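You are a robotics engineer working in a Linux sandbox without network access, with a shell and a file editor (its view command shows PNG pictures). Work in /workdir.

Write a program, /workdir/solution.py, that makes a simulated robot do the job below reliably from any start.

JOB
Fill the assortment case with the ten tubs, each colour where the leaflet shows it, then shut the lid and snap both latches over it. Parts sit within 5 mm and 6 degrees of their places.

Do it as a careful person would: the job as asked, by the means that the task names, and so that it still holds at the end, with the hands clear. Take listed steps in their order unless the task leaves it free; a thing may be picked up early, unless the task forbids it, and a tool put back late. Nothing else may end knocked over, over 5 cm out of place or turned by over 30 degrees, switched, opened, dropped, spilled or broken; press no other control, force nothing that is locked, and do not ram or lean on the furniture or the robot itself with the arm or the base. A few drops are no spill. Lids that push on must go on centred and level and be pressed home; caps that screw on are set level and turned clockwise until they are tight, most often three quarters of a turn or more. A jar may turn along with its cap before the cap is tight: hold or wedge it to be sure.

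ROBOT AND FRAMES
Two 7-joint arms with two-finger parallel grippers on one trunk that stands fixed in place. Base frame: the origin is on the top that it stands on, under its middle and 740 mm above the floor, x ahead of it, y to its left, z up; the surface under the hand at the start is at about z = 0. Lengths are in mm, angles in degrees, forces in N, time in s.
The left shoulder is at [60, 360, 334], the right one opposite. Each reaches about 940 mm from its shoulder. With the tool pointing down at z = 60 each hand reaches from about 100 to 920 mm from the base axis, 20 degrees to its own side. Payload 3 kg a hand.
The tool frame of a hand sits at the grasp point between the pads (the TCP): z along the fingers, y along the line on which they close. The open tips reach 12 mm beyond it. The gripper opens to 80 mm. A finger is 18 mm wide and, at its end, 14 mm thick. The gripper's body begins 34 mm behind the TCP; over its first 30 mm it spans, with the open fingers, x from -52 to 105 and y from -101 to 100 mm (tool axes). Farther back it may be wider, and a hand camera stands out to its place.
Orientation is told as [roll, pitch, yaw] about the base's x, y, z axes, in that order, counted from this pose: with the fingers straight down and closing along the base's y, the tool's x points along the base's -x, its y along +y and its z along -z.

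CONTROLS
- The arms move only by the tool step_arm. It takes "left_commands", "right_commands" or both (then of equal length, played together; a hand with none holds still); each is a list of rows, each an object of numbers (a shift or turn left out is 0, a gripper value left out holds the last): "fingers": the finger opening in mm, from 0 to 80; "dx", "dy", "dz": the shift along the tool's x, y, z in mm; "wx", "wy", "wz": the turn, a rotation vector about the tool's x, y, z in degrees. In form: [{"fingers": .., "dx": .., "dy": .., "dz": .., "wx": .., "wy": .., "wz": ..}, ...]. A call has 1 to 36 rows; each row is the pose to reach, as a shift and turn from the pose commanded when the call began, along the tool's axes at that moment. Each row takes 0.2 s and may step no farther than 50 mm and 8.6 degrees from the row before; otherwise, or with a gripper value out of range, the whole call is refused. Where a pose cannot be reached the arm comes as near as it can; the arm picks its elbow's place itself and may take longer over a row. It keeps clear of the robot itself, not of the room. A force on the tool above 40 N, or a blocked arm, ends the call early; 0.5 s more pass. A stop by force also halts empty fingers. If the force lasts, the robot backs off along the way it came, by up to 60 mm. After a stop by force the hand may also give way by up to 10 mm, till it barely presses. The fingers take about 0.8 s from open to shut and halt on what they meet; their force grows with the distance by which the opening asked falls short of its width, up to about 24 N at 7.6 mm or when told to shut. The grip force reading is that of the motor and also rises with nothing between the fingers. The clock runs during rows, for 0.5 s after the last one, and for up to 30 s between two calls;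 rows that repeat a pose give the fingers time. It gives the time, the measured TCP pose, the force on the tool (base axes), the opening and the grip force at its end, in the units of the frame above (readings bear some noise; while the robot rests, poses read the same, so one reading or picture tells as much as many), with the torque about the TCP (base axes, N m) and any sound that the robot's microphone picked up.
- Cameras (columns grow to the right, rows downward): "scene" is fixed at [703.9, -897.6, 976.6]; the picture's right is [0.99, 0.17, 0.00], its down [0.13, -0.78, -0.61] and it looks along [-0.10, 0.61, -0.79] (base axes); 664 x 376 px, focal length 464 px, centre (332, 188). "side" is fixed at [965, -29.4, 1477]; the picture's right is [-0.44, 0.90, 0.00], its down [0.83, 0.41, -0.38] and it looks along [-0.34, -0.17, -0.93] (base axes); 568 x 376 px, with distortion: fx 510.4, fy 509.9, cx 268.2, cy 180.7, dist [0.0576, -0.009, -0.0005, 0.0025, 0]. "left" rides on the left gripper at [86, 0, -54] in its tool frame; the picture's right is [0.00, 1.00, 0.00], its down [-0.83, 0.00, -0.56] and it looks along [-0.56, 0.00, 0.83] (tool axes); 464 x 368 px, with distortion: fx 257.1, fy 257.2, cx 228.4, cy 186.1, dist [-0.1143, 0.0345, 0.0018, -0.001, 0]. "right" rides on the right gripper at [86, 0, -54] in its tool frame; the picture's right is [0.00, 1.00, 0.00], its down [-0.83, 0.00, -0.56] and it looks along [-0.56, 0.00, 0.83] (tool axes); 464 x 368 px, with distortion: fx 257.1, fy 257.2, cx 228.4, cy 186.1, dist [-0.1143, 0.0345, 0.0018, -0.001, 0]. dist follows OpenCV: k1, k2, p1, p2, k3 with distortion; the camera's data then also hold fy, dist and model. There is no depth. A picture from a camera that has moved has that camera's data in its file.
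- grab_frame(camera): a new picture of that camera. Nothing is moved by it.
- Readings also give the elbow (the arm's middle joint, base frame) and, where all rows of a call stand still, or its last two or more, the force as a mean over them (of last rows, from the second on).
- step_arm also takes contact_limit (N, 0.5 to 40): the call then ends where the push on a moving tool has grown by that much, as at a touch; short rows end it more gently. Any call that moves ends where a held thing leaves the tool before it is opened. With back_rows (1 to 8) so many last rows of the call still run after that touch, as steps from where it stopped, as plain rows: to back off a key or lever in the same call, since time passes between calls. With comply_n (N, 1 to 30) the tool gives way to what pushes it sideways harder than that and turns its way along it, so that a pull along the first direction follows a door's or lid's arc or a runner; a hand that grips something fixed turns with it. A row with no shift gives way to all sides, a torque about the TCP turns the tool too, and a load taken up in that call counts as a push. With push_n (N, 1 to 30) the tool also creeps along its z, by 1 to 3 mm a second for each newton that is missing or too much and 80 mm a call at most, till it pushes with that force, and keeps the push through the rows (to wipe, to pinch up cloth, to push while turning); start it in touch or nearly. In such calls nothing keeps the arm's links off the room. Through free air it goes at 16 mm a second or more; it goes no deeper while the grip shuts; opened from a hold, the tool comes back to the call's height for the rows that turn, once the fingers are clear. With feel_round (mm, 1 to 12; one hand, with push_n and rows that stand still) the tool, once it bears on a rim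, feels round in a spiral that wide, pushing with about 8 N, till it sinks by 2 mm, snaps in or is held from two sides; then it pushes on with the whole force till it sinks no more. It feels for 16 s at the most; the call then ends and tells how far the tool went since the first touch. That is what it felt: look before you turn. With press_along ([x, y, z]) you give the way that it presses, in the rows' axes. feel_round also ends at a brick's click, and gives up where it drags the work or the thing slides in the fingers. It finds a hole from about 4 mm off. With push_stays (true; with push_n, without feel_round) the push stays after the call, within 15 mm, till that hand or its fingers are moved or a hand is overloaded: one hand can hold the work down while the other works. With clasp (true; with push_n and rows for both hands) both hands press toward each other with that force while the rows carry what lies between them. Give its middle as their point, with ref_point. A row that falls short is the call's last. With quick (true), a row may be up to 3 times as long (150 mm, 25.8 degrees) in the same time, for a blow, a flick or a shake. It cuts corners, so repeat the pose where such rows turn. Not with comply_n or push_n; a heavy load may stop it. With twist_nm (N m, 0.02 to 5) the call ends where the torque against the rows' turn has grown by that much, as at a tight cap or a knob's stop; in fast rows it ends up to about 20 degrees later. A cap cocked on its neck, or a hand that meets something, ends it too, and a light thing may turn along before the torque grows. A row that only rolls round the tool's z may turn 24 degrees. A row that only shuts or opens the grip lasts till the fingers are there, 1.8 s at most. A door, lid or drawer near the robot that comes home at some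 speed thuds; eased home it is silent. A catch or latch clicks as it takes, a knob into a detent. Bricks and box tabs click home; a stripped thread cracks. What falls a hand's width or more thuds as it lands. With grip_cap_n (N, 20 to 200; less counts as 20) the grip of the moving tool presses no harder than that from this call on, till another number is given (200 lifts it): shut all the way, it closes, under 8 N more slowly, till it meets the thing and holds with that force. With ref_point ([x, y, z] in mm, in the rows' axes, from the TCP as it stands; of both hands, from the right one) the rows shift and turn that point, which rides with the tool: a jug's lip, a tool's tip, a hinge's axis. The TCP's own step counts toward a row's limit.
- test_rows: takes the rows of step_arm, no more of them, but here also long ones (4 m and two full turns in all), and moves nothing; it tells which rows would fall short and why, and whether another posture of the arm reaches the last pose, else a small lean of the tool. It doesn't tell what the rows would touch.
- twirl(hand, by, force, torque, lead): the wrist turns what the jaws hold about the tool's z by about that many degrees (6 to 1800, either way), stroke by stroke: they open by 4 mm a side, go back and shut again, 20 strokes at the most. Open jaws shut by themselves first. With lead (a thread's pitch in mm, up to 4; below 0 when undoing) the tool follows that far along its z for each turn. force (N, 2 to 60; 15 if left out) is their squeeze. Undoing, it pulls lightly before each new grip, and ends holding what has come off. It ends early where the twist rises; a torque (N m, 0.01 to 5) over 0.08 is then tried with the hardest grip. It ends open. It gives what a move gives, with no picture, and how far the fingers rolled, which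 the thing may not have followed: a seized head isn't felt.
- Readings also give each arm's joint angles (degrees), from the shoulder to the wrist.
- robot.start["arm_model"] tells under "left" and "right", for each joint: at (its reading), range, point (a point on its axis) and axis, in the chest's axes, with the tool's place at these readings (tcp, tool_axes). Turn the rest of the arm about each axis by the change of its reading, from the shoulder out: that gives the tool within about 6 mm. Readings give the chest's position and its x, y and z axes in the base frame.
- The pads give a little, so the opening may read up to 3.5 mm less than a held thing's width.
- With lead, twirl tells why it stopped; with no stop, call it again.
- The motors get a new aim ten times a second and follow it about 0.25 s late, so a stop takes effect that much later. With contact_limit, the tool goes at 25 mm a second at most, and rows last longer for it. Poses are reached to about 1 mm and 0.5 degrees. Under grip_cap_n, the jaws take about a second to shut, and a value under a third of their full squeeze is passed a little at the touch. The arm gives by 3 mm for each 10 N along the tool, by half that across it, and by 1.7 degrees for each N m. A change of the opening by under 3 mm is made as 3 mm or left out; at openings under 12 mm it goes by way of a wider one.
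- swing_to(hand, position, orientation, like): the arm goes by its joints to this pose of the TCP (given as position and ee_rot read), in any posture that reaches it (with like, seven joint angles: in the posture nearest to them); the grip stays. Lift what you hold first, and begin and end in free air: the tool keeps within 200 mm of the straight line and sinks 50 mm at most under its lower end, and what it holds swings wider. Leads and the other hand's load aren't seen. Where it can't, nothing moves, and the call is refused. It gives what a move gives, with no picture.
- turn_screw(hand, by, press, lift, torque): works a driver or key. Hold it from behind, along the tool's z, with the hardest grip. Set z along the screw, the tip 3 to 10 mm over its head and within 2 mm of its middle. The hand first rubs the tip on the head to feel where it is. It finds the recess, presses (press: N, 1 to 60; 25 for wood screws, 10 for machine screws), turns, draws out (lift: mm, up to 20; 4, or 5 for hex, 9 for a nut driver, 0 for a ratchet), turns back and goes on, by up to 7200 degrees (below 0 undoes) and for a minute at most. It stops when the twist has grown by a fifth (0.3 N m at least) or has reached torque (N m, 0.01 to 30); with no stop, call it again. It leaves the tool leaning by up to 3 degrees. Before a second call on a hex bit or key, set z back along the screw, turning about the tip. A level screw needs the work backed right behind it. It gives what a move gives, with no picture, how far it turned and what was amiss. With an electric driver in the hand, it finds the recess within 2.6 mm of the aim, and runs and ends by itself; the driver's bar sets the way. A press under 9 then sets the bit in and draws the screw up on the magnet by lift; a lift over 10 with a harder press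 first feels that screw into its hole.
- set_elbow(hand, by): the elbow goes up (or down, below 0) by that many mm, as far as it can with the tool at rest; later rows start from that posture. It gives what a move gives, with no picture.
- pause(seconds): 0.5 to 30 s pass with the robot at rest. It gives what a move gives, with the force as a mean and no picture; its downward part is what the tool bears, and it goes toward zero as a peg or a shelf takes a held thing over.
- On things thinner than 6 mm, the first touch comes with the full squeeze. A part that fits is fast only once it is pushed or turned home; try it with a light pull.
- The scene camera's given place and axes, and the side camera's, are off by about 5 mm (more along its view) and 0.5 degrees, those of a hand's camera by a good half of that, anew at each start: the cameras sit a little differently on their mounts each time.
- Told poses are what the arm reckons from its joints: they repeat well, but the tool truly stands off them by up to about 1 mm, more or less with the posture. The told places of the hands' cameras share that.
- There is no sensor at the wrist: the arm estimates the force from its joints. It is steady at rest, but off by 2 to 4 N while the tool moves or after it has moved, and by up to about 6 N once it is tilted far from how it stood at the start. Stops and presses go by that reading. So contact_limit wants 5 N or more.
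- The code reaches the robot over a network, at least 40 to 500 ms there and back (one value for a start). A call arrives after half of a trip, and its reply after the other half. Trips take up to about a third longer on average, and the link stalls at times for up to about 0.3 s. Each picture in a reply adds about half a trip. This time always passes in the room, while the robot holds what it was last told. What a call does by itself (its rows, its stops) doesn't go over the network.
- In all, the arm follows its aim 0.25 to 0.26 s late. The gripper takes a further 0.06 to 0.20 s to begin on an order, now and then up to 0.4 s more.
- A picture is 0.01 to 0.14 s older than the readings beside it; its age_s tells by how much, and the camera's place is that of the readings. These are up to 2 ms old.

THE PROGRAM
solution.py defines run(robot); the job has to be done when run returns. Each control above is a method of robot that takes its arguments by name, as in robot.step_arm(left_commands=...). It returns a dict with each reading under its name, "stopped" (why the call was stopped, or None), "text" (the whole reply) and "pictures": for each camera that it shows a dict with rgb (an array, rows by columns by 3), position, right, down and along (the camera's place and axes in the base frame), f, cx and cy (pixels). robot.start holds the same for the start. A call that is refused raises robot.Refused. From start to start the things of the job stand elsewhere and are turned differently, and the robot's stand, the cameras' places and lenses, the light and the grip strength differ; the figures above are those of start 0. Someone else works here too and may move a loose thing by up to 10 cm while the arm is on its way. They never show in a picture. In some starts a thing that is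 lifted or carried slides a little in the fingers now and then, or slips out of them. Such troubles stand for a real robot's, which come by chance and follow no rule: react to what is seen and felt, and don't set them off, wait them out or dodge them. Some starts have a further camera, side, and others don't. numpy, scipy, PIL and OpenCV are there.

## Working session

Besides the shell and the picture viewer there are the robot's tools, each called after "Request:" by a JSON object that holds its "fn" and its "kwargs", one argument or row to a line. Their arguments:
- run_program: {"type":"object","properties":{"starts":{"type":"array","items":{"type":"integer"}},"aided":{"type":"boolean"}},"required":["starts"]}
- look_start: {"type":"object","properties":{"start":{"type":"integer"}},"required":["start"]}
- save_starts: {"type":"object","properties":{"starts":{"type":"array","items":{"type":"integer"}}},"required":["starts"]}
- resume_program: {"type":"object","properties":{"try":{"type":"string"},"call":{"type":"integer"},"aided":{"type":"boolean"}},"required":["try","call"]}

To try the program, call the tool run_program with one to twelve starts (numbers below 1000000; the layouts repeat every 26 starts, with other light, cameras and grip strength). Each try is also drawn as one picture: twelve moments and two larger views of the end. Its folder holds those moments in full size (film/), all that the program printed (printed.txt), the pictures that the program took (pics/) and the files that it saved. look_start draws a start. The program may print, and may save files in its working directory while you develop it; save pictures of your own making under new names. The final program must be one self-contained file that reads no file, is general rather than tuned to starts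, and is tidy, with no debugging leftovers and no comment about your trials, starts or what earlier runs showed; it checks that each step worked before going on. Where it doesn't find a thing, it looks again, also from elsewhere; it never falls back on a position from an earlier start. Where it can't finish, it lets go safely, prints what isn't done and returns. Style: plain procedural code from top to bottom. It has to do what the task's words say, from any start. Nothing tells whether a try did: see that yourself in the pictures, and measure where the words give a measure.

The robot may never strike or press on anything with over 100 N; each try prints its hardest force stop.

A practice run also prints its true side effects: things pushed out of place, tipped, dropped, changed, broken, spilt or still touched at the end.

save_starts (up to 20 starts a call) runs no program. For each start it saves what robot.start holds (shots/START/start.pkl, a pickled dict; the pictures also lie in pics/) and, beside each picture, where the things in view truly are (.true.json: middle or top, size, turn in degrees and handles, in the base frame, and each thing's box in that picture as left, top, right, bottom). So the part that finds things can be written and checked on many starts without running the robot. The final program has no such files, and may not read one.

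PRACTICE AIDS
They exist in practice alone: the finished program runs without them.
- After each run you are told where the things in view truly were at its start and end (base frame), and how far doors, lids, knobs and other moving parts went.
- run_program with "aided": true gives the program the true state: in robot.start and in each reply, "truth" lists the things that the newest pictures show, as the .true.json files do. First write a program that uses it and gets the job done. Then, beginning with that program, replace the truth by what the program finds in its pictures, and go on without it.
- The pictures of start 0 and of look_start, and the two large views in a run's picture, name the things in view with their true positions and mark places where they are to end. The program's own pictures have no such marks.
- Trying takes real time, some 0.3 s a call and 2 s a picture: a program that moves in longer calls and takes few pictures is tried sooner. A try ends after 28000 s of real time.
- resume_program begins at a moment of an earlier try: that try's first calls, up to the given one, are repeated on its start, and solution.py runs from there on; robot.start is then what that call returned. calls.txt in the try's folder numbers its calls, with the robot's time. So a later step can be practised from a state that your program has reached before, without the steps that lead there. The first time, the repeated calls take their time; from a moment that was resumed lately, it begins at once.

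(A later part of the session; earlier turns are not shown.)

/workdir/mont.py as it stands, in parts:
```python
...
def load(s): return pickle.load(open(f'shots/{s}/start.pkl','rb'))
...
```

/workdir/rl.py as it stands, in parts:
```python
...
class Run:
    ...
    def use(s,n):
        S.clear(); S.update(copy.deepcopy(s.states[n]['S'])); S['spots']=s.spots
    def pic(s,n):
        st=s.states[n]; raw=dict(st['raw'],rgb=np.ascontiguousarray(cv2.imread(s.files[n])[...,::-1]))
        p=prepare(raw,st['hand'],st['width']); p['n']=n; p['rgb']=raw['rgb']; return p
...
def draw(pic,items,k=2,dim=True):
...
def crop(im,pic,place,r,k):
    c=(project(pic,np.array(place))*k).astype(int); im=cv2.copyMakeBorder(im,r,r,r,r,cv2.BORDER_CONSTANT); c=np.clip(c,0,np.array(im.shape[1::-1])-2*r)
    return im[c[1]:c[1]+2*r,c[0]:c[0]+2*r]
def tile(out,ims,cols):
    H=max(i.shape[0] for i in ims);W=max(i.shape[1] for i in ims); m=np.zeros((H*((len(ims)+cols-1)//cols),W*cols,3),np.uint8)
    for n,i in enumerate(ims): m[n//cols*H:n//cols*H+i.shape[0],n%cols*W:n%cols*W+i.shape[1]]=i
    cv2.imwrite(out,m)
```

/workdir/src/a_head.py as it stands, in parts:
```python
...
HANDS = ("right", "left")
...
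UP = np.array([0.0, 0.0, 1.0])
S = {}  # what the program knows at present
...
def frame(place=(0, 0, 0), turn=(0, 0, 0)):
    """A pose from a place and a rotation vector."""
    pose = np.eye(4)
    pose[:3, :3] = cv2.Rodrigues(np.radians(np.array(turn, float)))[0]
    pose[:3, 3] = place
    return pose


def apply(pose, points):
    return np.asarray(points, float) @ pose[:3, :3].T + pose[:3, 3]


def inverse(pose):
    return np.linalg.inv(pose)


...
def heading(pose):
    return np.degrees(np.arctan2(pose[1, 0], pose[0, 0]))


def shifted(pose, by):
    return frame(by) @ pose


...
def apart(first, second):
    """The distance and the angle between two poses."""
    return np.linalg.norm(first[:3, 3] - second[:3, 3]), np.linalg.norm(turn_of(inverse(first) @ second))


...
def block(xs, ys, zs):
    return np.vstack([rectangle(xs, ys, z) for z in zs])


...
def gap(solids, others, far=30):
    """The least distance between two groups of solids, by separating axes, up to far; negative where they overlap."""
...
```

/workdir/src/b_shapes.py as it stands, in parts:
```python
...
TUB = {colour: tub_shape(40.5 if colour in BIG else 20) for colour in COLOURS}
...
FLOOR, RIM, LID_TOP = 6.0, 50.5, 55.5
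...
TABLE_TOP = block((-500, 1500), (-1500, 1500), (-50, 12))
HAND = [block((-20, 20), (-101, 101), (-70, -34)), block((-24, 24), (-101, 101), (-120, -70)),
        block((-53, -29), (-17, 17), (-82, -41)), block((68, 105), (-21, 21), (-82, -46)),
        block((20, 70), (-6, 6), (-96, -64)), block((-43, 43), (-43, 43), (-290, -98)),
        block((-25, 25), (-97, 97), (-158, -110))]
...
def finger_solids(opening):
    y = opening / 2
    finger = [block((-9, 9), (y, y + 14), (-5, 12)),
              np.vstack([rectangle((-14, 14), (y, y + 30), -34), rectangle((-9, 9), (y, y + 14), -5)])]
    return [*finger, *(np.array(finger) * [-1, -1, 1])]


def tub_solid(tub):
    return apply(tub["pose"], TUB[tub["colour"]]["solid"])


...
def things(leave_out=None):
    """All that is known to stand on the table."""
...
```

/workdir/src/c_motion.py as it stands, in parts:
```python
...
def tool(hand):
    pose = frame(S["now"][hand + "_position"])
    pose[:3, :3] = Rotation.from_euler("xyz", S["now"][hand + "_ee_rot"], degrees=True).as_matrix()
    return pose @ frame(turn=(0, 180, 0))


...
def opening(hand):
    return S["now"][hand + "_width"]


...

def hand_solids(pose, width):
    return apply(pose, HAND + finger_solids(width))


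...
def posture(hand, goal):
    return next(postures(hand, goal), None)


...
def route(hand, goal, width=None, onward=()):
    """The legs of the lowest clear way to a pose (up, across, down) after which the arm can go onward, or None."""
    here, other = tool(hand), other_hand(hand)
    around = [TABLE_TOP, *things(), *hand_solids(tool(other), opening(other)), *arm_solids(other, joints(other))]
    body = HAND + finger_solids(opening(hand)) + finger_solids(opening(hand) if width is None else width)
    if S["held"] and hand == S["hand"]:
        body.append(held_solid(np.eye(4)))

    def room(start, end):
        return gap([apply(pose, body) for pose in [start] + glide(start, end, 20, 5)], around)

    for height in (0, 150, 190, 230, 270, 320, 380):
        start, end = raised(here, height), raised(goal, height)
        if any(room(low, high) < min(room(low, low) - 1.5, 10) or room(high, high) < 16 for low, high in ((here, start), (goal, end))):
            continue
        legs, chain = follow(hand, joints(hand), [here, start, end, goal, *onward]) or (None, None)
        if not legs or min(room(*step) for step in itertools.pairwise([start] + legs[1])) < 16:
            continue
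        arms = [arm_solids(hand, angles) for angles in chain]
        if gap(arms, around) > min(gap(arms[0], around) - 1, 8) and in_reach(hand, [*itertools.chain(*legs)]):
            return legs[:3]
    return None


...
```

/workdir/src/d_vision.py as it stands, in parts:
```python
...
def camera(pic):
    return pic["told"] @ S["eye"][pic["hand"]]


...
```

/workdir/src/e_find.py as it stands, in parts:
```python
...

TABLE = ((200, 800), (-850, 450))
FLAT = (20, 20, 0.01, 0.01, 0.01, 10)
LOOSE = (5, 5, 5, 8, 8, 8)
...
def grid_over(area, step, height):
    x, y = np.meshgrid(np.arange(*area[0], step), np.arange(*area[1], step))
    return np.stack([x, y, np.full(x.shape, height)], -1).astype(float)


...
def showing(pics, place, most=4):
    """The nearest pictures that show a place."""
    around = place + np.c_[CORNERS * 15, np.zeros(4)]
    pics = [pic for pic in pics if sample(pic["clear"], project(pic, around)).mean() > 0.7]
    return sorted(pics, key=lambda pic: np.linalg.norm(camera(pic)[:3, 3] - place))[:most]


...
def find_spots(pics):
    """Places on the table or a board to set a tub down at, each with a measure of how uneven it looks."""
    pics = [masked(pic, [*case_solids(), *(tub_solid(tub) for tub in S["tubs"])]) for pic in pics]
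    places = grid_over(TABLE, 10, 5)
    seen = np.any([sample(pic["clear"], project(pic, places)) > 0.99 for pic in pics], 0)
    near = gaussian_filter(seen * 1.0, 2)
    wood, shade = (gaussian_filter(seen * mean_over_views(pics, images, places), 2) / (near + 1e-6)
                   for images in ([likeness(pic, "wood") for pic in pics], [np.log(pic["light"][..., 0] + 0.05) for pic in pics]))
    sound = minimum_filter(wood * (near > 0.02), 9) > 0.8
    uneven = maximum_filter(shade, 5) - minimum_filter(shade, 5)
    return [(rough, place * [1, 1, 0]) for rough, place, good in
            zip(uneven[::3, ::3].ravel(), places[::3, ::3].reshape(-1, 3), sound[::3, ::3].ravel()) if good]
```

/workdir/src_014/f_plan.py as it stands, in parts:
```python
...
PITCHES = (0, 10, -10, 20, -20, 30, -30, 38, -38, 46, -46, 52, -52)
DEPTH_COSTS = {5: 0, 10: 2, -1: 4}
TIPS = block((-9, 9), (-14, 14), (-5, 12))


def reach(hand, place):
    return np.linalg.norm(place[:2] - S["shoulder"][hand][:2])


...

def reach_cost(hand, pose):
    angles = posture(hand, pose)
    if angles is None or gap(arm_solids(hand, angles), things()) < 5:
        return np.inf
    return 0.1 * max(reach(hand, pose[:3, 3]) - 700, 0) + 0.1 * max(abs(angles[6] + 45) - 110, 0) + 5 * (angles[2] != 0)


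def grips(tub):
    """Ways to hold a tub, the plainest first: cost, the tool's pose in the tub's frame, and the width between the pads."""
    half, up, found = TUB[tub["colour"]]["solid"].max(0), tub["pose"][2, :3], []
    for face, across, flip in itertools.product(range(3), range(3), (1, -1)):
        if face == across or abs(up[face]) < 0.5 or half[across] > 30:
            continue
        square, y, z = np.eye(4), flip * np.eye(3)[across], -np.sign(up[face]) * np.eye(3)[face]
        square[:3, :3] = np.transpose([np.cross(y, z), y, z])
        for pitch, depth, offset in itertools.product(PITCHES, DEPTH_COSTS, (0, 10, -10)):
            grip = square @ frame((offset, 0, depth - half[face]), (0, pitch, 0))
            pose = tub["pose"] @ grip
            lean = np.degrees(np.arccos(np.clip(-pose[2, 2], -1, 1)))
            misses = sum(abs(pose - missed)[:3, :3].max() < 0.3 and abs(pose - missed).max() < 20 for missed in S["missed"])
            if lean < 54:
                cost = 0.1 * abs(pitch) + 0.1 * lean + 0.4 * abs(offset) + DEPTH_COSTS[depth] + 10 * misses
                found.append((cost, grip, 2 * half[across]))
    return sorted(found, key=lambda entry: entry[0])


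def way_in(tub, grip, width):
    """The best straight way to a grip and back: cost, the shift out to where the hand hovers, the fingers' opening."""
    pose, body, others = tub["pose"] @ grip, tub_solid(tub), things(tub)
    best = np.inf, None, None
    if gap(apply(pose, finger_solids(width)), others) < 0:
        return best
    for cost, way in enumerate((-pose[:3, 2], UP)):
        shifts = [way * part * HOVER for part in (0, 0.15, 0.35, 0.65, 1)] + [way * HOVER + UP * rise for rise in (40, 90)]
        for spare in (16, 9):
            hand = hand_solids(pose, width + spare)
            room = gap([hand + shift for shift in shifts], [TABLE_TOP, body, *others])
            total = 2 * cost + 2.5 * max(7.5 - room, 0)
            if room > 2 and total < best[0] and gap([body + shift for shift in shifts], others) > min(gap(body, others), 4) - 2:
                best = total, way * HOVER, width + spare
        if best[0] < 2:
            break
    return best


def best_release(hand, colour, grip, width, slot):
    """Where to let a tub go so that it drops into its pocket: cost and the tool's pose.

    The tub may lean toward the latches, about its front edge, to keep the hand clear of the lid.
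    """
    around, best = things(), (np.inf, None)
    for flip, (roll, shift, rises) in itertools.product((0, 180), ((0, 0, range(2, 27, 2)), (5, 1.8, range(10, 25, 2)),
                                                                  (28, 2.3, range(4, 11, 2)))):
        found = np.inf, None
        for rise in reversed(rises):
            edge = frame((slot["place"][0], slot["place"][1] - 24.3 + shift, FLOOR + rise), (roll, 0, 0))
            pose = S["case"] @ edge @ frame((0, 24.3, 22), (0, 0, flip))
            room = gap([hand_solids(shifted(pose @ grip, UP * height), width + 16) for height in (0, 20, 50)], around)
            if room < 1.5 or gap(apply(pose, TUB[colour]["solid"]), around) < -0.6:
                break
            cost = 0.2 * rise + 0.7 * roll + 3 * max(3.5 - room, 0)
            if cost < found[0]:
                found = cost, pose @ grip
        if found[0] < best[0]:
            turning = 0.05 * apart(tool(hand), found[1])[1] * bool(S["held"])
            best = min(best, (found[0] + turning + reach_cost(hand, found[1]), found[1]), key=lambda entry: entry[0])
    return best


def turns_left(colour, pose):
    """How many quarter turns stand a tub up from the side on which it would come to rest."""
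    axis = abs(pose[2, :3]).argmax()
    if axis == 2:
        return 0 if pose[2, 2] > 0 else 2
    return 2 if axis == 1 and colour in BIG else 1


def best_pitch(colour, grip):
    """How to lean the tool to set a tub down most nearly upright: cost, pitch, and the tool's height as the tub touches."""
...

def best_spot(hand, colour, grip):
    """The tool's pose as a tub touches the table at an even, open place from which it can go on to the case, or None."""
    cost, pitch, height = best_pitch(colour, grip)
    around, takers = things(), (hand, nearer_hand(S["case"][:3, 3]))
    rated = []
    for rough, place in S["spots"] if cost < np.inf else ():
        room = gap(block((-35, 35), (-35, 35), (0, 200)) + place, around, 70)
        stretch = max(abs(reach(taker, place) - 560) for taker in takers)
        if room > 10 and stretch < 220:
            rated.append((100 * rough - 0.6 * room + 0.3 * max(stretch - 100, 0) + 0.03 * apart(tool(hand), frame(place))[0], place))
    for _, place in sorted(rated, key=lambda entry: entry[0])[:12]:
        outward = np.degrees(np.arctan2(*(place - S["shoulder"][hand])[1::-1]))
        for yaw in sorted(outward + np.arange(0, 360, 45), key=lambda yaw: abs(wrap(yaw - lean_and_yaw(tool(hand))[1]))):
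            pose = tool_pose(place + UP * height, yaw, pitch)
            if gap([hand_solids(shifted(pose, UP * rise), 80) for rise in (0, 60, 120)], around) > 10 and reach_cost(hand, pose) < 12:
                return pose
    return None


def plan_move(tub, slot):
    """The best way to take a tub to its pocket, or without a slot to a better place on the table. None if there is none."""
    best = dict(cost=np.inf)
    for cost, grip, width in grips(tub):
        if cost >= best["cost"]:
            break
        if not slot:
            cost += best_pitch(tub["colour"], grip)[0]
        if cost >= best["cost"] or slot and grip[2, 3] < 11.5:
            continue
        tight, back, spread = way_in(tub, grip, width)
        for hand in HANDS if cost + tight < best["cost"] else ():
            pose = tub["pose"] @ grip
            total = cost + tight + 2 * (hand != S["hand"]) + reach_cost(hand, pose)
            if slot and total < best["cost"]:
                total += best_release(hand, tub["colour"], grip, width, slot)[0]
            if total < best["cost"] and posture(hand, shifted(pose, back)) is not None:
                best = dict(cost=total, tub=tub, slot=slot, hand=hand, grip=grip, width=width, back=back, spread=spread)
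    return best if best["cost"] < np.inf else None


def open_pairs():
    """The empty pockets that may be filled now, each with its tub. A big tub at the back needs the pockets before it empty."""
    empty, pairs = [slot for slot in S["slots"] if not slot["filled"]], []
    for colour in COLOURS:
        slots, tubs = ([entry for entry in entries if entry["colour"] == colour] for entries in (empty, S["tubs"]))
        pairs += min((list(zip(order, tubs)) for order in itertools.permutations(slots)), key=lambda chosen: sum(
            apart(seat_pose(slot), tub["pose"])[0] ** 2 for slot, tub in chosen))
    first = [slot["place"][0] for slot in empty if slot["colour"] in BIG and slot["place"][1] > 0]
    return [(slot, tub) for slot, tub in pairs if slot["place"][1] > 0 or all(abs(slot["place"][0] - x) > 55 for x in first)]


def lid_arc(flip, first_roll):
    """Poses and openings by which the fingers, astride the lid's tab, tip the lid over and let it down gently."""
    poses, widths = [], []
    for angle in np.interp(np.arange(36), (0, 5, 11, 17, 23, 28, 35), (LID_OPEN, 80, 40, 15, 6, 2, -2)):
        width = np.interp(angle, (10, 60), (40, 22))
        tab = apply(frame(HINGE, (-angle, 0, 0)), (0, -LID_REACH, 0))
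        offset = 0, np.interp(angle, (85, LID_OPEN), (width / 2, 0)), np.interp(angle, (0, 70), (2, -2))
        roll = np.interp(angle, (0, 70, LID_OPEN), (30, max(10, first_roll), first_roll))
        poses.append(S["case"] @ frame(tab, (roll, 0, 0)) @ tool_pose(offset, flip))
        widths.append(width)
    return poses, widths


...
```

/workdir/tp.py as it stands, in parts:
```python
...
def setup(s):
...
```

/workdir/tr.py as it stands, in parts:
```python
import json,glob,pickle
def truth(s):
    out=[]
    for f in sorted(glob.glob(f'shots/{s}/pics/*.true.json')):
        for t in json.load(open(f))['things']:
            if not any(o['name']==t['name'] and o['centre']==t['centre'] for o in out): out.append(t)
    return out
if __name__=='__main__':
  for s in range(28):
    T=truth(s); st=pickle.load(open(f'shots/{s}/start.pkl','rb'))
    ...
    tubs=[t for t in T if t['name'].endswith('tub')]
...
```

```bash
cd /workdir; python3 - <<'E'
p='src/c_motion.py'; s=open(p).read()
s=s.replace('''def hand_solids(pose, width):
    return apply(pose, HAND + finger_solids(width))''','''def hand_solids(pose, *widths):
    return apply(pose, HAND + [solid for width in widths for solid in finger_solids(width)])''')
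s=s.replace('''    body = HAND + finger_solids(opening(hand)) + finger_solids(opening(hand) if width is None else width)
''','''    body = list(hand_solids(np.eye(4), opening(hand), opening(hand) if width is None else width))
''')
open(p,'w').write(s)
p='src/e_find.py'; s=open(p).read()
s=s.replace('''TABLE = ((200, 800), (-850, 450))
''','''TABLE, TABLE_MIDDLE = ((200, 800), (-850, 450)), ((250, 750), (-720, 400))
''').replace("places = grid_over(TABLE, 10, 5)","places = grid_over(TABLE_MIDDLE, 10, 5)")
open(p,'w').write(s)
p='src/f_plan.py'; s=open(p).read()
a=s.index('def reach_cost'); b=s.index('def grips')
s=s[:a]+'''def alike(pose, other):
    return abs(pose - other)[:3, :3].max() < 0.3 and abs(pose - other).max() < 20


def reach_cost(hand, pose):
    angles = posture(hand, pose)
    if angles is None or any(name == hand and alike(pose, other) for name, other in S["barred"]):
        return np.inf
    return 0.1 * max(reach(hand, pose[:3, 3]) - 700, 0) + 0.1 * max(abs(angles[6] + 45) - 110, 0) + 0.15 * abs(angles[2])


'''+s[b:]
s=s.replace('''            misses = sum(abs(pose - missed)[:3, :3].max() < 0.3 and abs(pose - missed).max() < 20 for missed in S["missed"])
''','''            misses = sum(alike(pose, missed) for missed in S["missed"])
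''')
a=s.index('def best_release'); b=s.index('def turns_left')
s=s[:a]+'''def best_release(hand, colour, grip, width, slot):
    """Where to let a tub go so that it drops into its pocket: cost, and the tool's poses over the case and at the release.

    The tub may lean toward the latches, about its front edge, to keep the hand clear of the lid.
    """
    around, best = things(), (np.inf, None)
    for flip, (roll, shift, rises) in itertools.product((0, 180), RELEASES):
        cost, poses = np.inf, None
        for rise in reversed(rises):
            edge = frame((slot["place"][0], slot["place"][1] - 24.3 + shift, FLOOR + rise), (roll, 0, 0))
            pose = S["case"] @ edge @ frame((0, 24.3, 22), (0, 0, flip))
            room = gap([hand_solids(shifted(pose @ grip, UP * height), width, width + 16) for height in (0, 20, 50)], around)
            if room < 1.5 or gap(apply(pose, TUB[colour]["solid"]), around) < -0.6:
                break
            if (total := 0.2 * rise + 0.7 * roll + 3 * max(3.5 - room, 0)) < cost:
                cost, poses = total, [shifted(pose @ grip, UP * (RIM + 18 - FLOOR - rise)), pose @ grip]
        if cost < best[0]:
            cost += reach_cost(hand, poses[1]) + 0.05 * apart(tool(hand), poses[1])[1] * bool(S["held"])
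            best = min(best, (cost, poses), key=lambda entry: entry[0])
    return best


def gates(hand, start, hover):
    """Stations on a low way round the case to its front, so that a tub that slips out falls only a little, on the table."""
    (x, y, height), (goal_x, _, goal_height) = apply(inverse(S["case"]), [start[:3, 3], hover[:3, 3]])
    corner, gate = start.copy(), hover.copy()
    corner[:3, 3] = apply(S["case"], (np.copysign(185, x), -105, max(height, goal_height)))
    gate[:3, 3] = apply(S["case"], (goal_x, -105, goal_height))
    return [pose for pose in ([corner, gate] if y > -70 else [gate])
            if reach_cost(hand, pose) < 15 and gap(hand_solids(pose, 80), things()) > 20]


'''+s[b:]
s=s.replace('''DEPTH_COSTS = {5: 0, 10: 2, -1: 4}
''','''DEPTH_COSTS = {5: 0, 10: 2, -1: 4}
RELEASES = ((0, 0, range(2, 27, 2)), (5, 0.4, range(10, 25, 2)), (28, 2.3, range(4, 11, 2)))  # lean, shift back, drops
''')
a=s.index('def best_spot'); b=s.index('    for _, place in sorted(rated')
s=s[:a]+'''def best_spot(hand, colour, grip, for_both):
    """The tool's pose as a tub touches the table at an even, open place in easy reach, if need be of both hands; or None."""
    cost, pitch, height = best_pitch(colour, grip)
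    around, rated = things(), []
    for rough, place in S["spots"] if cost < np.inf else ():
        room = gap(block((-35, 35), (-35, 35), (0, 200)) + place, around, 70)
        stretch = max(abs(reach(taker, place) - 560) for taker in (HANDS if for_both else [hand]))
        if room > 10 and abs(reach(hand, place) - 560) < 220:
            rated.append((100 * rough - 0.6 * room + 0.3 * max(stretch - 100, 0) + 0.03 * apart(tool(hand), frame(place))[0], place))
'''+s[b:]
a=s.index('            if slot and total < best'); b=s.index('def open_pairs')
s=s[:a]+'''            release = best_release(hand, tub["colour"], grip, width, slot) if slot and total < best["cost"] else (0, [])
            if total + release[0] < best["cost"] and posture(hand, shifted(pose, back)) is not None:
                best = dict(cost=total + release[0], tub=tub, slot=slot, hand=hand, grip=grip, width=width, back=back,
                            spread=spread, release=release[1])
    return best if best["cost"] < np.inf else None


'''+s[b:]
s=s.replace('''    """The empty pockets that may be filled now, each with its tub. A big tub at the back needs the pockets before it empty."""''',
'''    """The empty pockets that may be filled now, each with its tub, the front row first.

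    A big tub at the back goes in before all others, as it needs the pockets before it empty.
    """''')
s=s.replace('''    return [(slot, tub) for slot, tub in pairs if''','''    pairs.sort(key=lambda pair: (pair[0]["place"][0] not in first, pair[0]["place"][1]))
    return [(slot, tub) for slot, tub in pairs if''')
s=s.replace("np.interp(np.arange(36), (0, 5, 11, 17, 23, 28, 35)","np.interp(np.arange(35), (0, 5, 11, 17, 23, 28, 34)")
open(p,'w').write(s)
E
cat > a_.py <<'E'
from tp import *
setup(8); print(S['case'][:3,3],heading(S['case']))
for t in S['tubs']:
    L=inverse(S['case'])@t['pose']
    if np.linalg.norm(L[:2,3])<230: print(t['colour'],L[:3,3]); print(np.round(L[:3,:3],2).tolist())
print(inverse(S['case'])@S['leaflet'])
E
python3 a_.py; ls shots/8 shots/8/pics
```

```text
[ 517.5 -205.3   -0.3] 157.34648251698462
red [-36.3 206.9  34.1]
[[0.93, 0.38, 0.01], [-0.38, 0.93, -0.0], [-0.01, -0.0, 1.0]]
blue [ 114.2 -196.3   34.2]
[[-0.28, -0.96, 0.01], [0.96, -0.28, 0.01], [-0.01, 0.02, 1.0]]
green [  36.4 -183.    35.2]
[[-0.23, -0.97, -0.01], [0.97, -0.23, 0.02], [-0.02, -0.0, 1.0]]
[[   0.5    0.9    0.   295.7]
 [  -0.9    0.5    0.  -112.4]
 [   0.    -0.     1.    -3.3]
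 [   0.     0.     0.     1. ]]
shots/8:
pics
start.pkl

shots/8/pics:
000_left.json
000_left.png
000_left.true.json
000_right.json
000_right.png
000_right.true.json
000_scene.json
000_scene.png
000_scene.true.json
000_side.json
000_side.png
000_side.true.json
```

View /workdir/runs/014_start34/film.png

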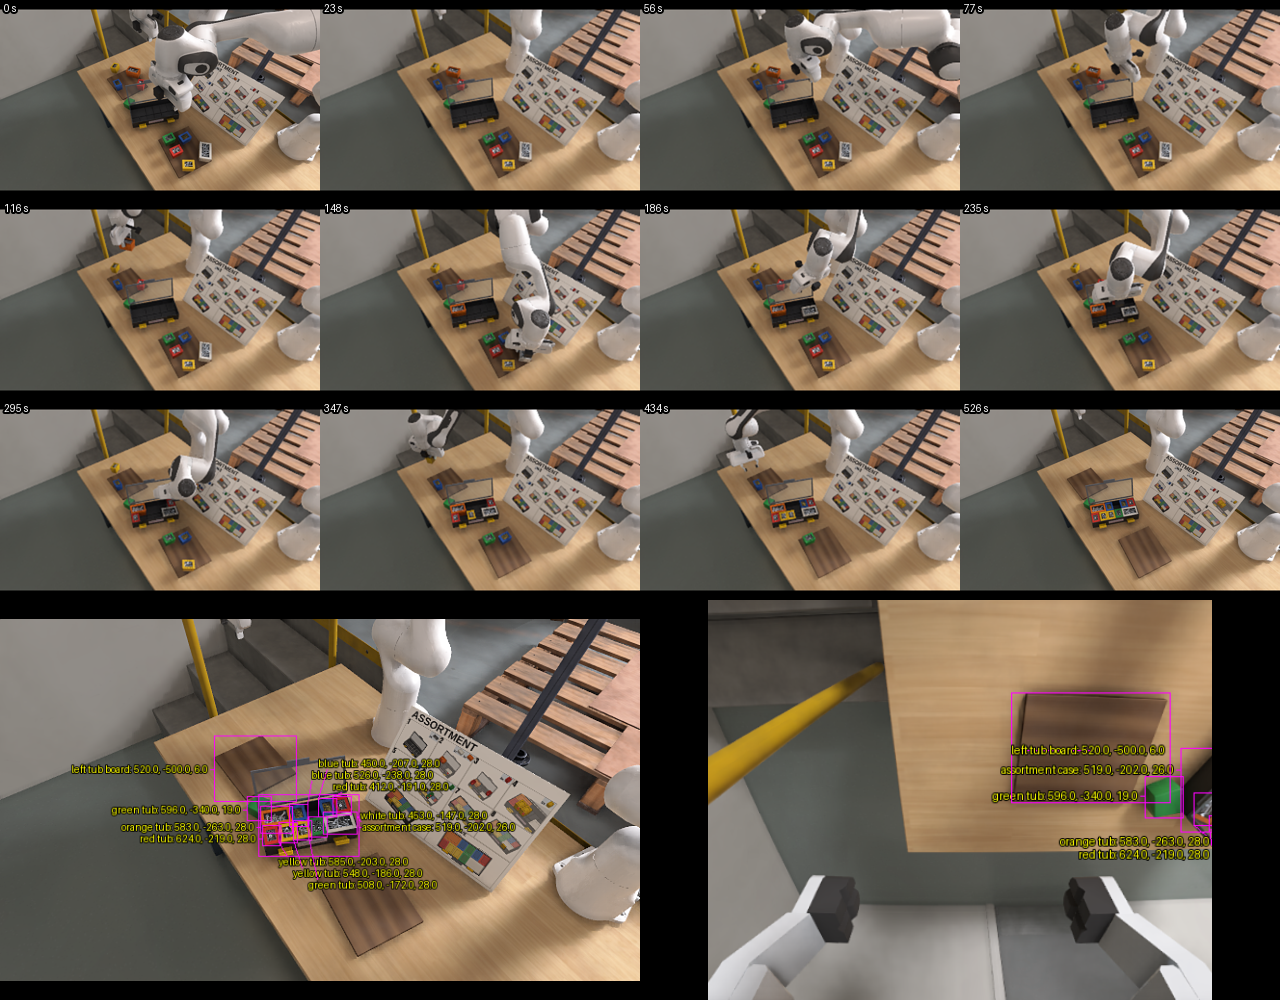

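```bash
cd /workdir; cat > a_.py <<'E'
from rl import *
R=Run('014_start34'); S.update(R.end); print(S['case'][:3,3],heading(S['case']))
for t in S['tubs']:
    L=inverse(S['case'])@t['pose']; print(t['colour'],L[:3,3]); print(np.round(L[:3,:3],2).tolist()); print(apply(L,TUB['green']['solid']))
    place=t['pose'][:3,3]; pose=t['pose']
best=[]
for n in R.states:
    R.use(n); p=R.pic(n) if n>200 else None
    if p and showing([p],place): best.append((np.linalg.norm(camera(p)[:3,3]-place),n))
ims=[]
for d,n in sorted(best)[:3]:
    R.use(n); p=R.pic(n); ims.append(crop(draw(p,[(TUB['green'],pose)],2),p,place,200,2))
tile('v/a.png',ims,3)
E
python3 a_.py
```

```text
[ 517.4 -204.2    0. ] 158.25780973428948
green [-123.4   96.4   19.2]
[[0.04, 0.72, 0.69], [-0.04, 0.69, -0.72], [-1.0, -0.0, 0.06]]
[[-156.8   96.1   35.4]
 [-155.5   94.6    0.7]
 [-120.5  128.4    0.5]
 [-121.8  129.8   35.3]
 [-128.7   62.4   40.5]
 [-127.2   60.7    0.5]
 [ -87.6   98.9    0.4]
 [ -89.1  100.6   40.3]]
```

View /workdir/v/a.png

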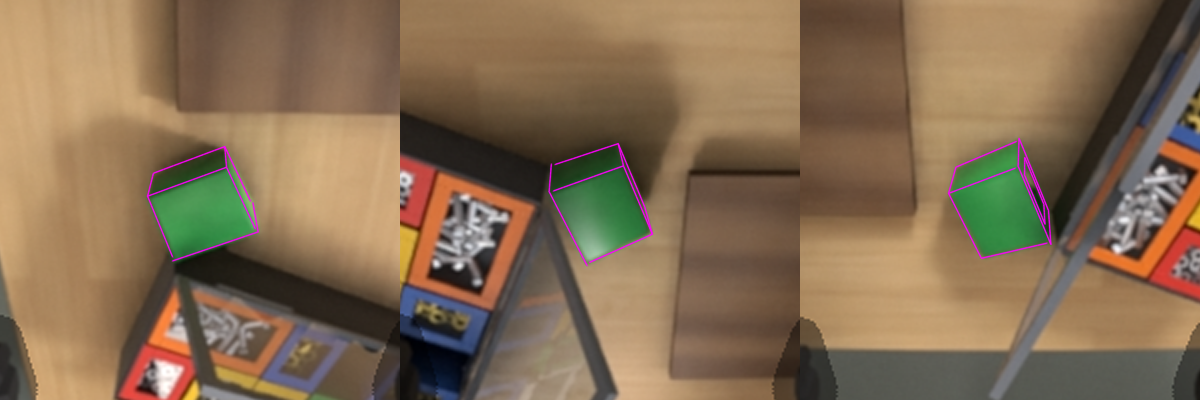

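```bash
cd /workdir; cat > a_.py <<'E'
from tp import *
setup(8); e=pickle.load(open('runs/014_start34/states.pkl','rb'))['end']
for k in ('case','tubs','slots','leaflet'): S[k]=e[k]
S['barred']=[]; S['missed']=[]
tub=S['tubs'][0]; names=['w','w','w','w','lid','tab','l','l']
for cost,grip,width in grips(tub):
    pose=tub['pose']@grip; L=inverse(S['case'])@pose; others=things(tub)
    hand=hand_solids(pose,width+9)
    g=[gap(h,others) for h in hand]; t=gap(hand,[TABLE_TOP]); b=gap(hand,[tub_solid(tub)])
    if min(g)>-4 and t>-4: print(f"c{cost:.0f} w{width:.0f} z{np.round(L[:3,2],2).tolist()} x{np.round(L[:3,0],1).tolist()} at{L[:3,3]} g{min(g):.0f}({np.argmin(g)}) t{t:.0f} b{b:.0f} way{way_in(tub,grip,width)[0]:.0f} pitch{best_pitch('green',grip)[0]:.0f} reach",[round(reach_cost(h,pose),0) for h in HANDS])
E
python3 a_.py | head -40
```

```text
c10 w55 z[0.38, -0.4, -0.84] x[-0.6, 0.6, -0.5] at[-130.9  104.3   33.6] g-1(2) t3 b6 wayinf pitch64 reach [np.float64(0.0), inf]
c12 w55 z[0.38, -0.4, -0.84] x[-0.6, 0.6, -0.5] at[-130.7  104.    28.6] g-0(2) t-2 b6 wayinf pitch64 reach [np.float64(0.0), inf]
c14 w55 z[0.38, -0.4, -0.84] x[-0.6, 0.6, -0.5] at[-131.1  104.5   39.6] g-2(2) t9 b6 wayinf pitch64 reach [np.float64(0.0), inf]
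```

```bash
cd /workdir; python3 - <<'E'
p='src/f_plan.py'; s=open(p).read()
a=s.index('def grips'); b=s.index('def way_in')
s=s[:a]+'''def grips(tub, twists):
    """Ways to hold a tub, the plainest first: cost, width between the pads, and the tool's pose in the tub's frame.

    That pose comes twice: as the open hand arrives, which may be askew, and once the pads have turned the tub square.
    """
    half, up, found = TUB[tub["colour"]]["solid"].max(0), tub["pose"][2, :3], []
    for face, across, flip in itertools.product(range(3), range(3), (1, -1)):
        if face == across or abs(up[face]) < 0.5 or half[across] > 30:
            continue
        square, y, z = np.eye(4), flip * np.eye(3)[across], -np.sign(up[face]) * np.eye(3)[face]
        square[:3, :3] = np.transpose([np.cross(y, z), y, z])
        for pitch, depth, offset, twist in itertools.product(PITCHES, DEPTH_COSTS, (0, 10, -10), twists):
            arrival, grip = (square @ frame((offset, 0, depth - half[face]), (0, 0, turn)) @ frame(turn=(0, pitch, 0))
                             for turn in (twist, 0))
            pose = tub["pose"] @ arrival
            lean = np.degrees(np.arccos(np.clip(-pose[2, 2], -1, 1)))
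            misses = sum(alike(pose, missed) for missed in S["missed"])
            if lean < 54:
                cost = 0.1 * abs(pitch) + 0.1 * lean + 0.4 * abs(offset) + DEPTH_COSTS[depth] + abs(twist) + 10 * misses
                found.append((cost, 2 * half[across], arrival, grip))
    return sorted(found, key=lambda entry: entry[0])


'''+s[b:]
s=s.replace("for spare in (16, 9):","for spare in (16, 9, 24):")
a=s.index('def plan_move'); b=s.index('def open_pairs')
s=s[:a]+'''def plan_move(tub, slot):
    """The best way to take a tub to its pocket, or without a slot to a better place on the table. None if there is none."""
    best = dict(cost=np.inf)
    for cost, width, arrival, grip in grips(tub, (0,) if slot else (0, 18, -18)):
        if cost >= best["cost"]:
            break
        if not slot:
            cost += best_pitch(tub["colour"], grip)[0]
        if cost >= best["cost"] or slot and grip[2, 3] < 11.5:
            continue
        tight, back, spread = way_in(tub, arrival, width)
        for hand in HANDS if cost + tight < best["cost"] else ():
            pose = tub["pose"] @ arrival
            total = cost + tight + 2 * (hand != S["hand"]) + reach_cost(hand, pose)
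            extra, release = best_release(hand, tub["colour"], grip, width, slot) if slot and total < best["cost"] else (0, [])
            if total + extra < best["cost"] and posture(hand, shifted(pose, back)) is not None:
                best = dict(cost=total + extra, tub=tub, slot=slot, hand=hand, arrival=arrival, grip=grip, width=width,
                            back=back, spread=spread, release=release)
    return best if best["cost"] < np.inf else None


'''+s[b:]
open(p,'w').write(s)
E
cat > a_.py <<'E'
from tp import *
setup(8); e=pickle.load(open('runs/014_start34/states.pkl','rb'))['end']
for k in ('case','tubs','slots','leaflet'): S[k]=e[k]
S['barred']=[]; S['missed']=[]
tub=S['tubs'][0]; rng=np.random.default_rng(0); P=tub['pose']
for i in range(6):
    tub['pose']=frame(np.r_[rng.normal(size=2)*1.5*(i>0),rng.normal()*(i>0)])@P
    t0=time.time(); p=plan_move(tub,None)
    if p:
        L=inverse(S['case'])@tub['pose']@p['arrival']; print(round(p['cost']),p['hand'],p['width'],p['spread'],p['back'],L[:3,3],np.round(L[:3,2],2).tolist(),np.round(L[:3,1],2).tolist(),round(time.time()-t0,1))
    else: print(None)
E
python3 a_.py
```

```text
105 right 55.0 71.0 [  5.3 -54.3  83.8] [-130.9  104.3   33.6] [0.25, -0.48, -0.84] [0.9, 0.44, 0.02] 4.3
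104 right 55.0 79.0 [  5.3 -54.3  83.8] [-131.3  104.9   34. ] [0.25, -0.48, -0.84] [0.9, 0.44, 0.02] 4.2
None
104 right 55.0 79.0 [  5.3 -54.3  83.8] [-129.5  105.8   33.7] [0.25, -0.48, -0.84] [0.9, 0.44, 0.02] 4.0
None
105 right 55.0 71.0 [  5.3 -54.3  83.8] [-130.2  105.4   33.3] [0.25, -0.48, -0.84] [0.9, 0.44, 0.02] 4.1
```

```bash
cd /workdir; cat > a_.py <<'E'
from tp import *
import tp
setup(8); e=pickle.load(open('runs/014_start34/states.pkl','rb'))['end']
for k in ('case','tubs','slots','leaflet'): S[k]=e[k]
S['barred']=[]; S['missed']=[]
tub=S['tubs'][0]; others=things(tub); body=tub_solid(tub)
half=TUB['green']['solid'].max(0); up=tub['pose'][2,:3]; out=[]
for across,flip in itertools.product((1,2),(1,-1)):
    face=0; square,y,z=np.eye(4),flip*np.eye(3)[across],-np.sign(up[face])*np.eye(3)[face]; square[:3,:3]=np.transpose([np.cross(y,z),y,z])
    for pitch,depth,offset,twist in itertools.product(range(-52,53,4),(5,10,-1,-4),(0,10,-10,16,-16),(0,12,-12,18,-18,25,-25)):
        g=square@frame((offset,0,depth-half[face]),(0,0,twist))@frame(turn=(0,pitch,0)); pose=tub['pose']@g
        h=hand_solids(pose,2*half[across]+24); r=(gap(h,others),gap(h,[TABLE_TOP]),gap(h,[body]))
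        if min(r)>3: out.append((round(min(r),1),across,flip,pitch,depth,offset,twist,np.round(r,1).tolist()))
for o in sorted(out,reverse=True)[:14]: print(o)
E
python3 a_.py
```

```text
(np.float64(7.3), 1, 1, -32, -4, 16, 12, [7.3, 7.3, 9.4])
(np.float64(6.6), 1, 1, -32, -4, 16, 18, [7.8, 7.3, 6.6])
(np.float64(5.6), 1, 1, -28, 5, 16, 18, [6.0, 5.6, 6.8])
(np.float64(5.4), 1, 1, -28, 5, 16, 12, [5.4, 5.9, 9.5])
(np.float64(5.4), 1, 1, -32, -4, 16, 0, [5.4, 7.3, 13.7])
(np.float64(4.7), 1, 1, -28, -1, 16, 18, [4.7, 11.6, 6.8])
(np.float64(4.3), 1, 1, -32, -1, 16, 18, [8.5, 4.3, 6.6])
(np.float64(4.3), 1, 1, -32, -1, 16, 12, [8.0, 4.3, 9.4])
(np.float64(4.3), 1, 1, -32, -1, 16, 0, [5.9, 4.3, 13.7])
(np.float64(4.2), 1, 1, -32, -1, 16, -18, [4.2, 4.4, 6.6])
(np.float64(4.1), 1, 1, -28, 5, 16, -18, [4.1, 5.3, 6.8])
(np.float64(4.1), 1, 1, -28, -1, 16, 12, [4.1, 11.9, 9.5])
(np.float64(4.0), 1, 1, -28, -4, 16, 18, [4.0, 14.6, 6.8])
(np.float64(3.5), 1, 1, -28, -4, 16, 12, [3.5, 14.9, 9.5])
```

```bash
cd /workdir; python3 - <<'E'
p='src/f_plan.py'; s=open(p).read()
a=s.index('def grips'); b=s.index('def way_in')
s=s[:a]+'''def grips(tub):
    """Ways to hold a tub, the plainest first: cost, the tool's pose in the tub's frame, and the width between the pads."""
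    half, up, found = TUB[tub["colour"]]["solid"].max(0), tub["pose"][2, :3], []
    for face, across, flip in itertools.product(range(3), range(3), (1, -1)):
        if face == across or abs(up[face]) < 0.5 or half[across] > 30:
            continue
        square, y, z = np.eye(4), flip * np.eye(3)[across], -np.sign(up[face]) * np.eye(3)[face]
        square[:3, :3] = np.transpose([np.cross(y, z), y, z])
        for pitch, depth, offset in itertools.product(PITCHES, DEPTH_COSTS, OFFSET_COSTS):
            grip = square @ frame((offset, 0, depth - half[face]), (0, pitch, 0))
            pose = tub["pose"] @ grip
            lean = np.degrees(np.arccos(np.clip(-pose[2, 2], -1, 1)))
            misses = sum(alike(pose, missed) for missed in S["missed"])
            if lean < 54:
                cost = 0.1 * abs(pitch) + 0.1 * lean + OFFSET_COSTS[offset] + DEPTH_COSTS[depth] + 10 * misses
                found.append((cost, grip, 2 * half[across]))
    return sorted(found, key=lambda entry: entry[0])


'''+s[b:]
s=s.replace("for spare in (16, 9, 24):","for spare in (16, 9):")
s=s.replace('''DEPTH_COSTS = {5: 0, 10: 2, -1: 4}
''','''DEPTH_COSTS = {5: 0, 10: 2, -1: 4}
OFFSET_COSTS = {0: 0, 10: 4, -10: 4, 16: 16, -16: 16}
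''')
a=s.index('def plan_move'); b=s.index('def open_pairs')
s=s[:a]+'''def plan_move(tub, slot):
    """The best way to take a tub to its pocket, or without a slot to a better place on the table. None if there is none."""
    best = dict(cost=np.inf)
    for cost, grip, width in grips(tub):
        if cost >= best["cost"]:
            break
        if not slot:
            cost += best_pitch(tub["colour"], grip)[0]
        if cost >= best["cost"] or slot and grip[2, 3] < 11.5:
            continue
        tight, back, spread = way_in(tub, grip, width)
        for hand in HANDS if cost + tight < best["cost"] else ():
            pose = tub["pose"] @ grip
            total = cost + tight + 2 * (hand != S["hand"]) + reach_cost(hand, pose)
            extra, release = best_release(hand, tub["colour"], grip, width, slot) if slot and total < best["cost"] else (0, [])
            if total + extra < best["cost"] and posture(hand, shifted(pose, back)) is not None:
                best = dict(cost=total + extra, tub=tub, slot=slot, hand=hand, grip=grip, width=width, back=back,
                            spread=spread, release=release)
    return best if best["cost"] < np.inf else None


'''+s[b:]
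open(p,'w').write(s)
E
cat > a_.py <<'E'
from tp import *
setup(8); e=pickle.load(open('runs/014_start34/states.pkl','rb'))['end']
for k in ('case','tubs','slots','leaflet'): S[k]=e[k]
S['barred']=[]; S['missed']=[]
tub=S['tubs'][0]; rng=np.random.default_rng(0); P=tub['pose']
for i in range(12):
    tub['pose']=frame(np.r_[rng.normal(size=2)*1.5*(i>0),rng.normal()*(i>0)])@P
    t0=time.time(); p=plan_move(tub,None)
    if p:
        L=inverse(S['case'])@tub['pose']@p['grip']; print(round(p['cost']),p['hand'],p['width'],p['spread'],p['back'],L[:3,3],np.round(L[:3,2],2).tolist(),np.round(L[:3,1],2).tolist(),round(time.time()-t0,1))
    else: print(None)
E
python3 a_.py
```

```text
99 right 55.0 71.0 [ 20.5 -50.7  83.7] [-135.3  108.8   39.3] [0.38, -0.4, -0.84] [0.72, 0.69, -0.0] 1.9
97 right 55.0 71.0 [ 20.5 -50.7  83.7] [-135.7  109.5   39.6] [0.38, -0.4, -0.84] [0.72, 0.69, -0.0] 1.8
100 right 55.0 71.0 [ 20.5 -50.7  83.7] [-136.6  106.8   38.6] [0.38, -0.4, -0.84] [0.72, 0.69, -0.0] 1.8
99 right 55.0 71.0 [ 20.5 -50.7  83.7] [-133.9  110.4   39.3] [0.38, -0.4, -0.84] [0.72, 0.69, -0.0] 1.8
101 right 55.0 71.0 [ 20.5 -50.7  83.7] [-132.2  110.4   38. ] [0.38, -0.4, -0.84] [0.72, 0.69, -0.0] 1.7
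98 right 55.0 71.0 [ 20.5 -50.7  83.7] [-134.6  110.    39. ] [0.38, -0.4, -0.84] [0.72, 0.69, -0.0] 1.8
100 right 55.0 71.0 [ 20.5 -50.7  83.7] [-135.1  106.9   33.2] [0.38, -0.4, -0.84] [0.72, 0.69, -0.0] 1.7
95 right 55.0 71.0 [ 20.5 -50.7  83.7] [-137.6  109.    39.6] [0.38, -0.4, -0.84] [0.72, 0.69, -0.0] 2.0
98 right 55.0 71.0 [ 20.5 -50.7  83.7] [-136.5  108.2   38.5] [0.38, -0.4, -0.84] [0.72, 0.69, -0.0] 1.9
99 right 55.0 71.0 [ 20.5 -50.7  83.7] [-134.   109.7   33.5] [0.38, -0.4, -0.84] [0.72, 0.69, -0.0] 1.8
100 right 55.0 71.0 [ 20.5 -50.7  83.7] [-133.8  109.4   33.1] [0.38, -0.4, -0.84] [0.72, 0.69, -0.0] 1.8
98 right 55.0 71.0 [ 20.5 -50.7  83.7] [-135.7  108.    33.6] [0.38, -0.4, -0.84] [0.72, 0.69, -0.0] 1.8
```

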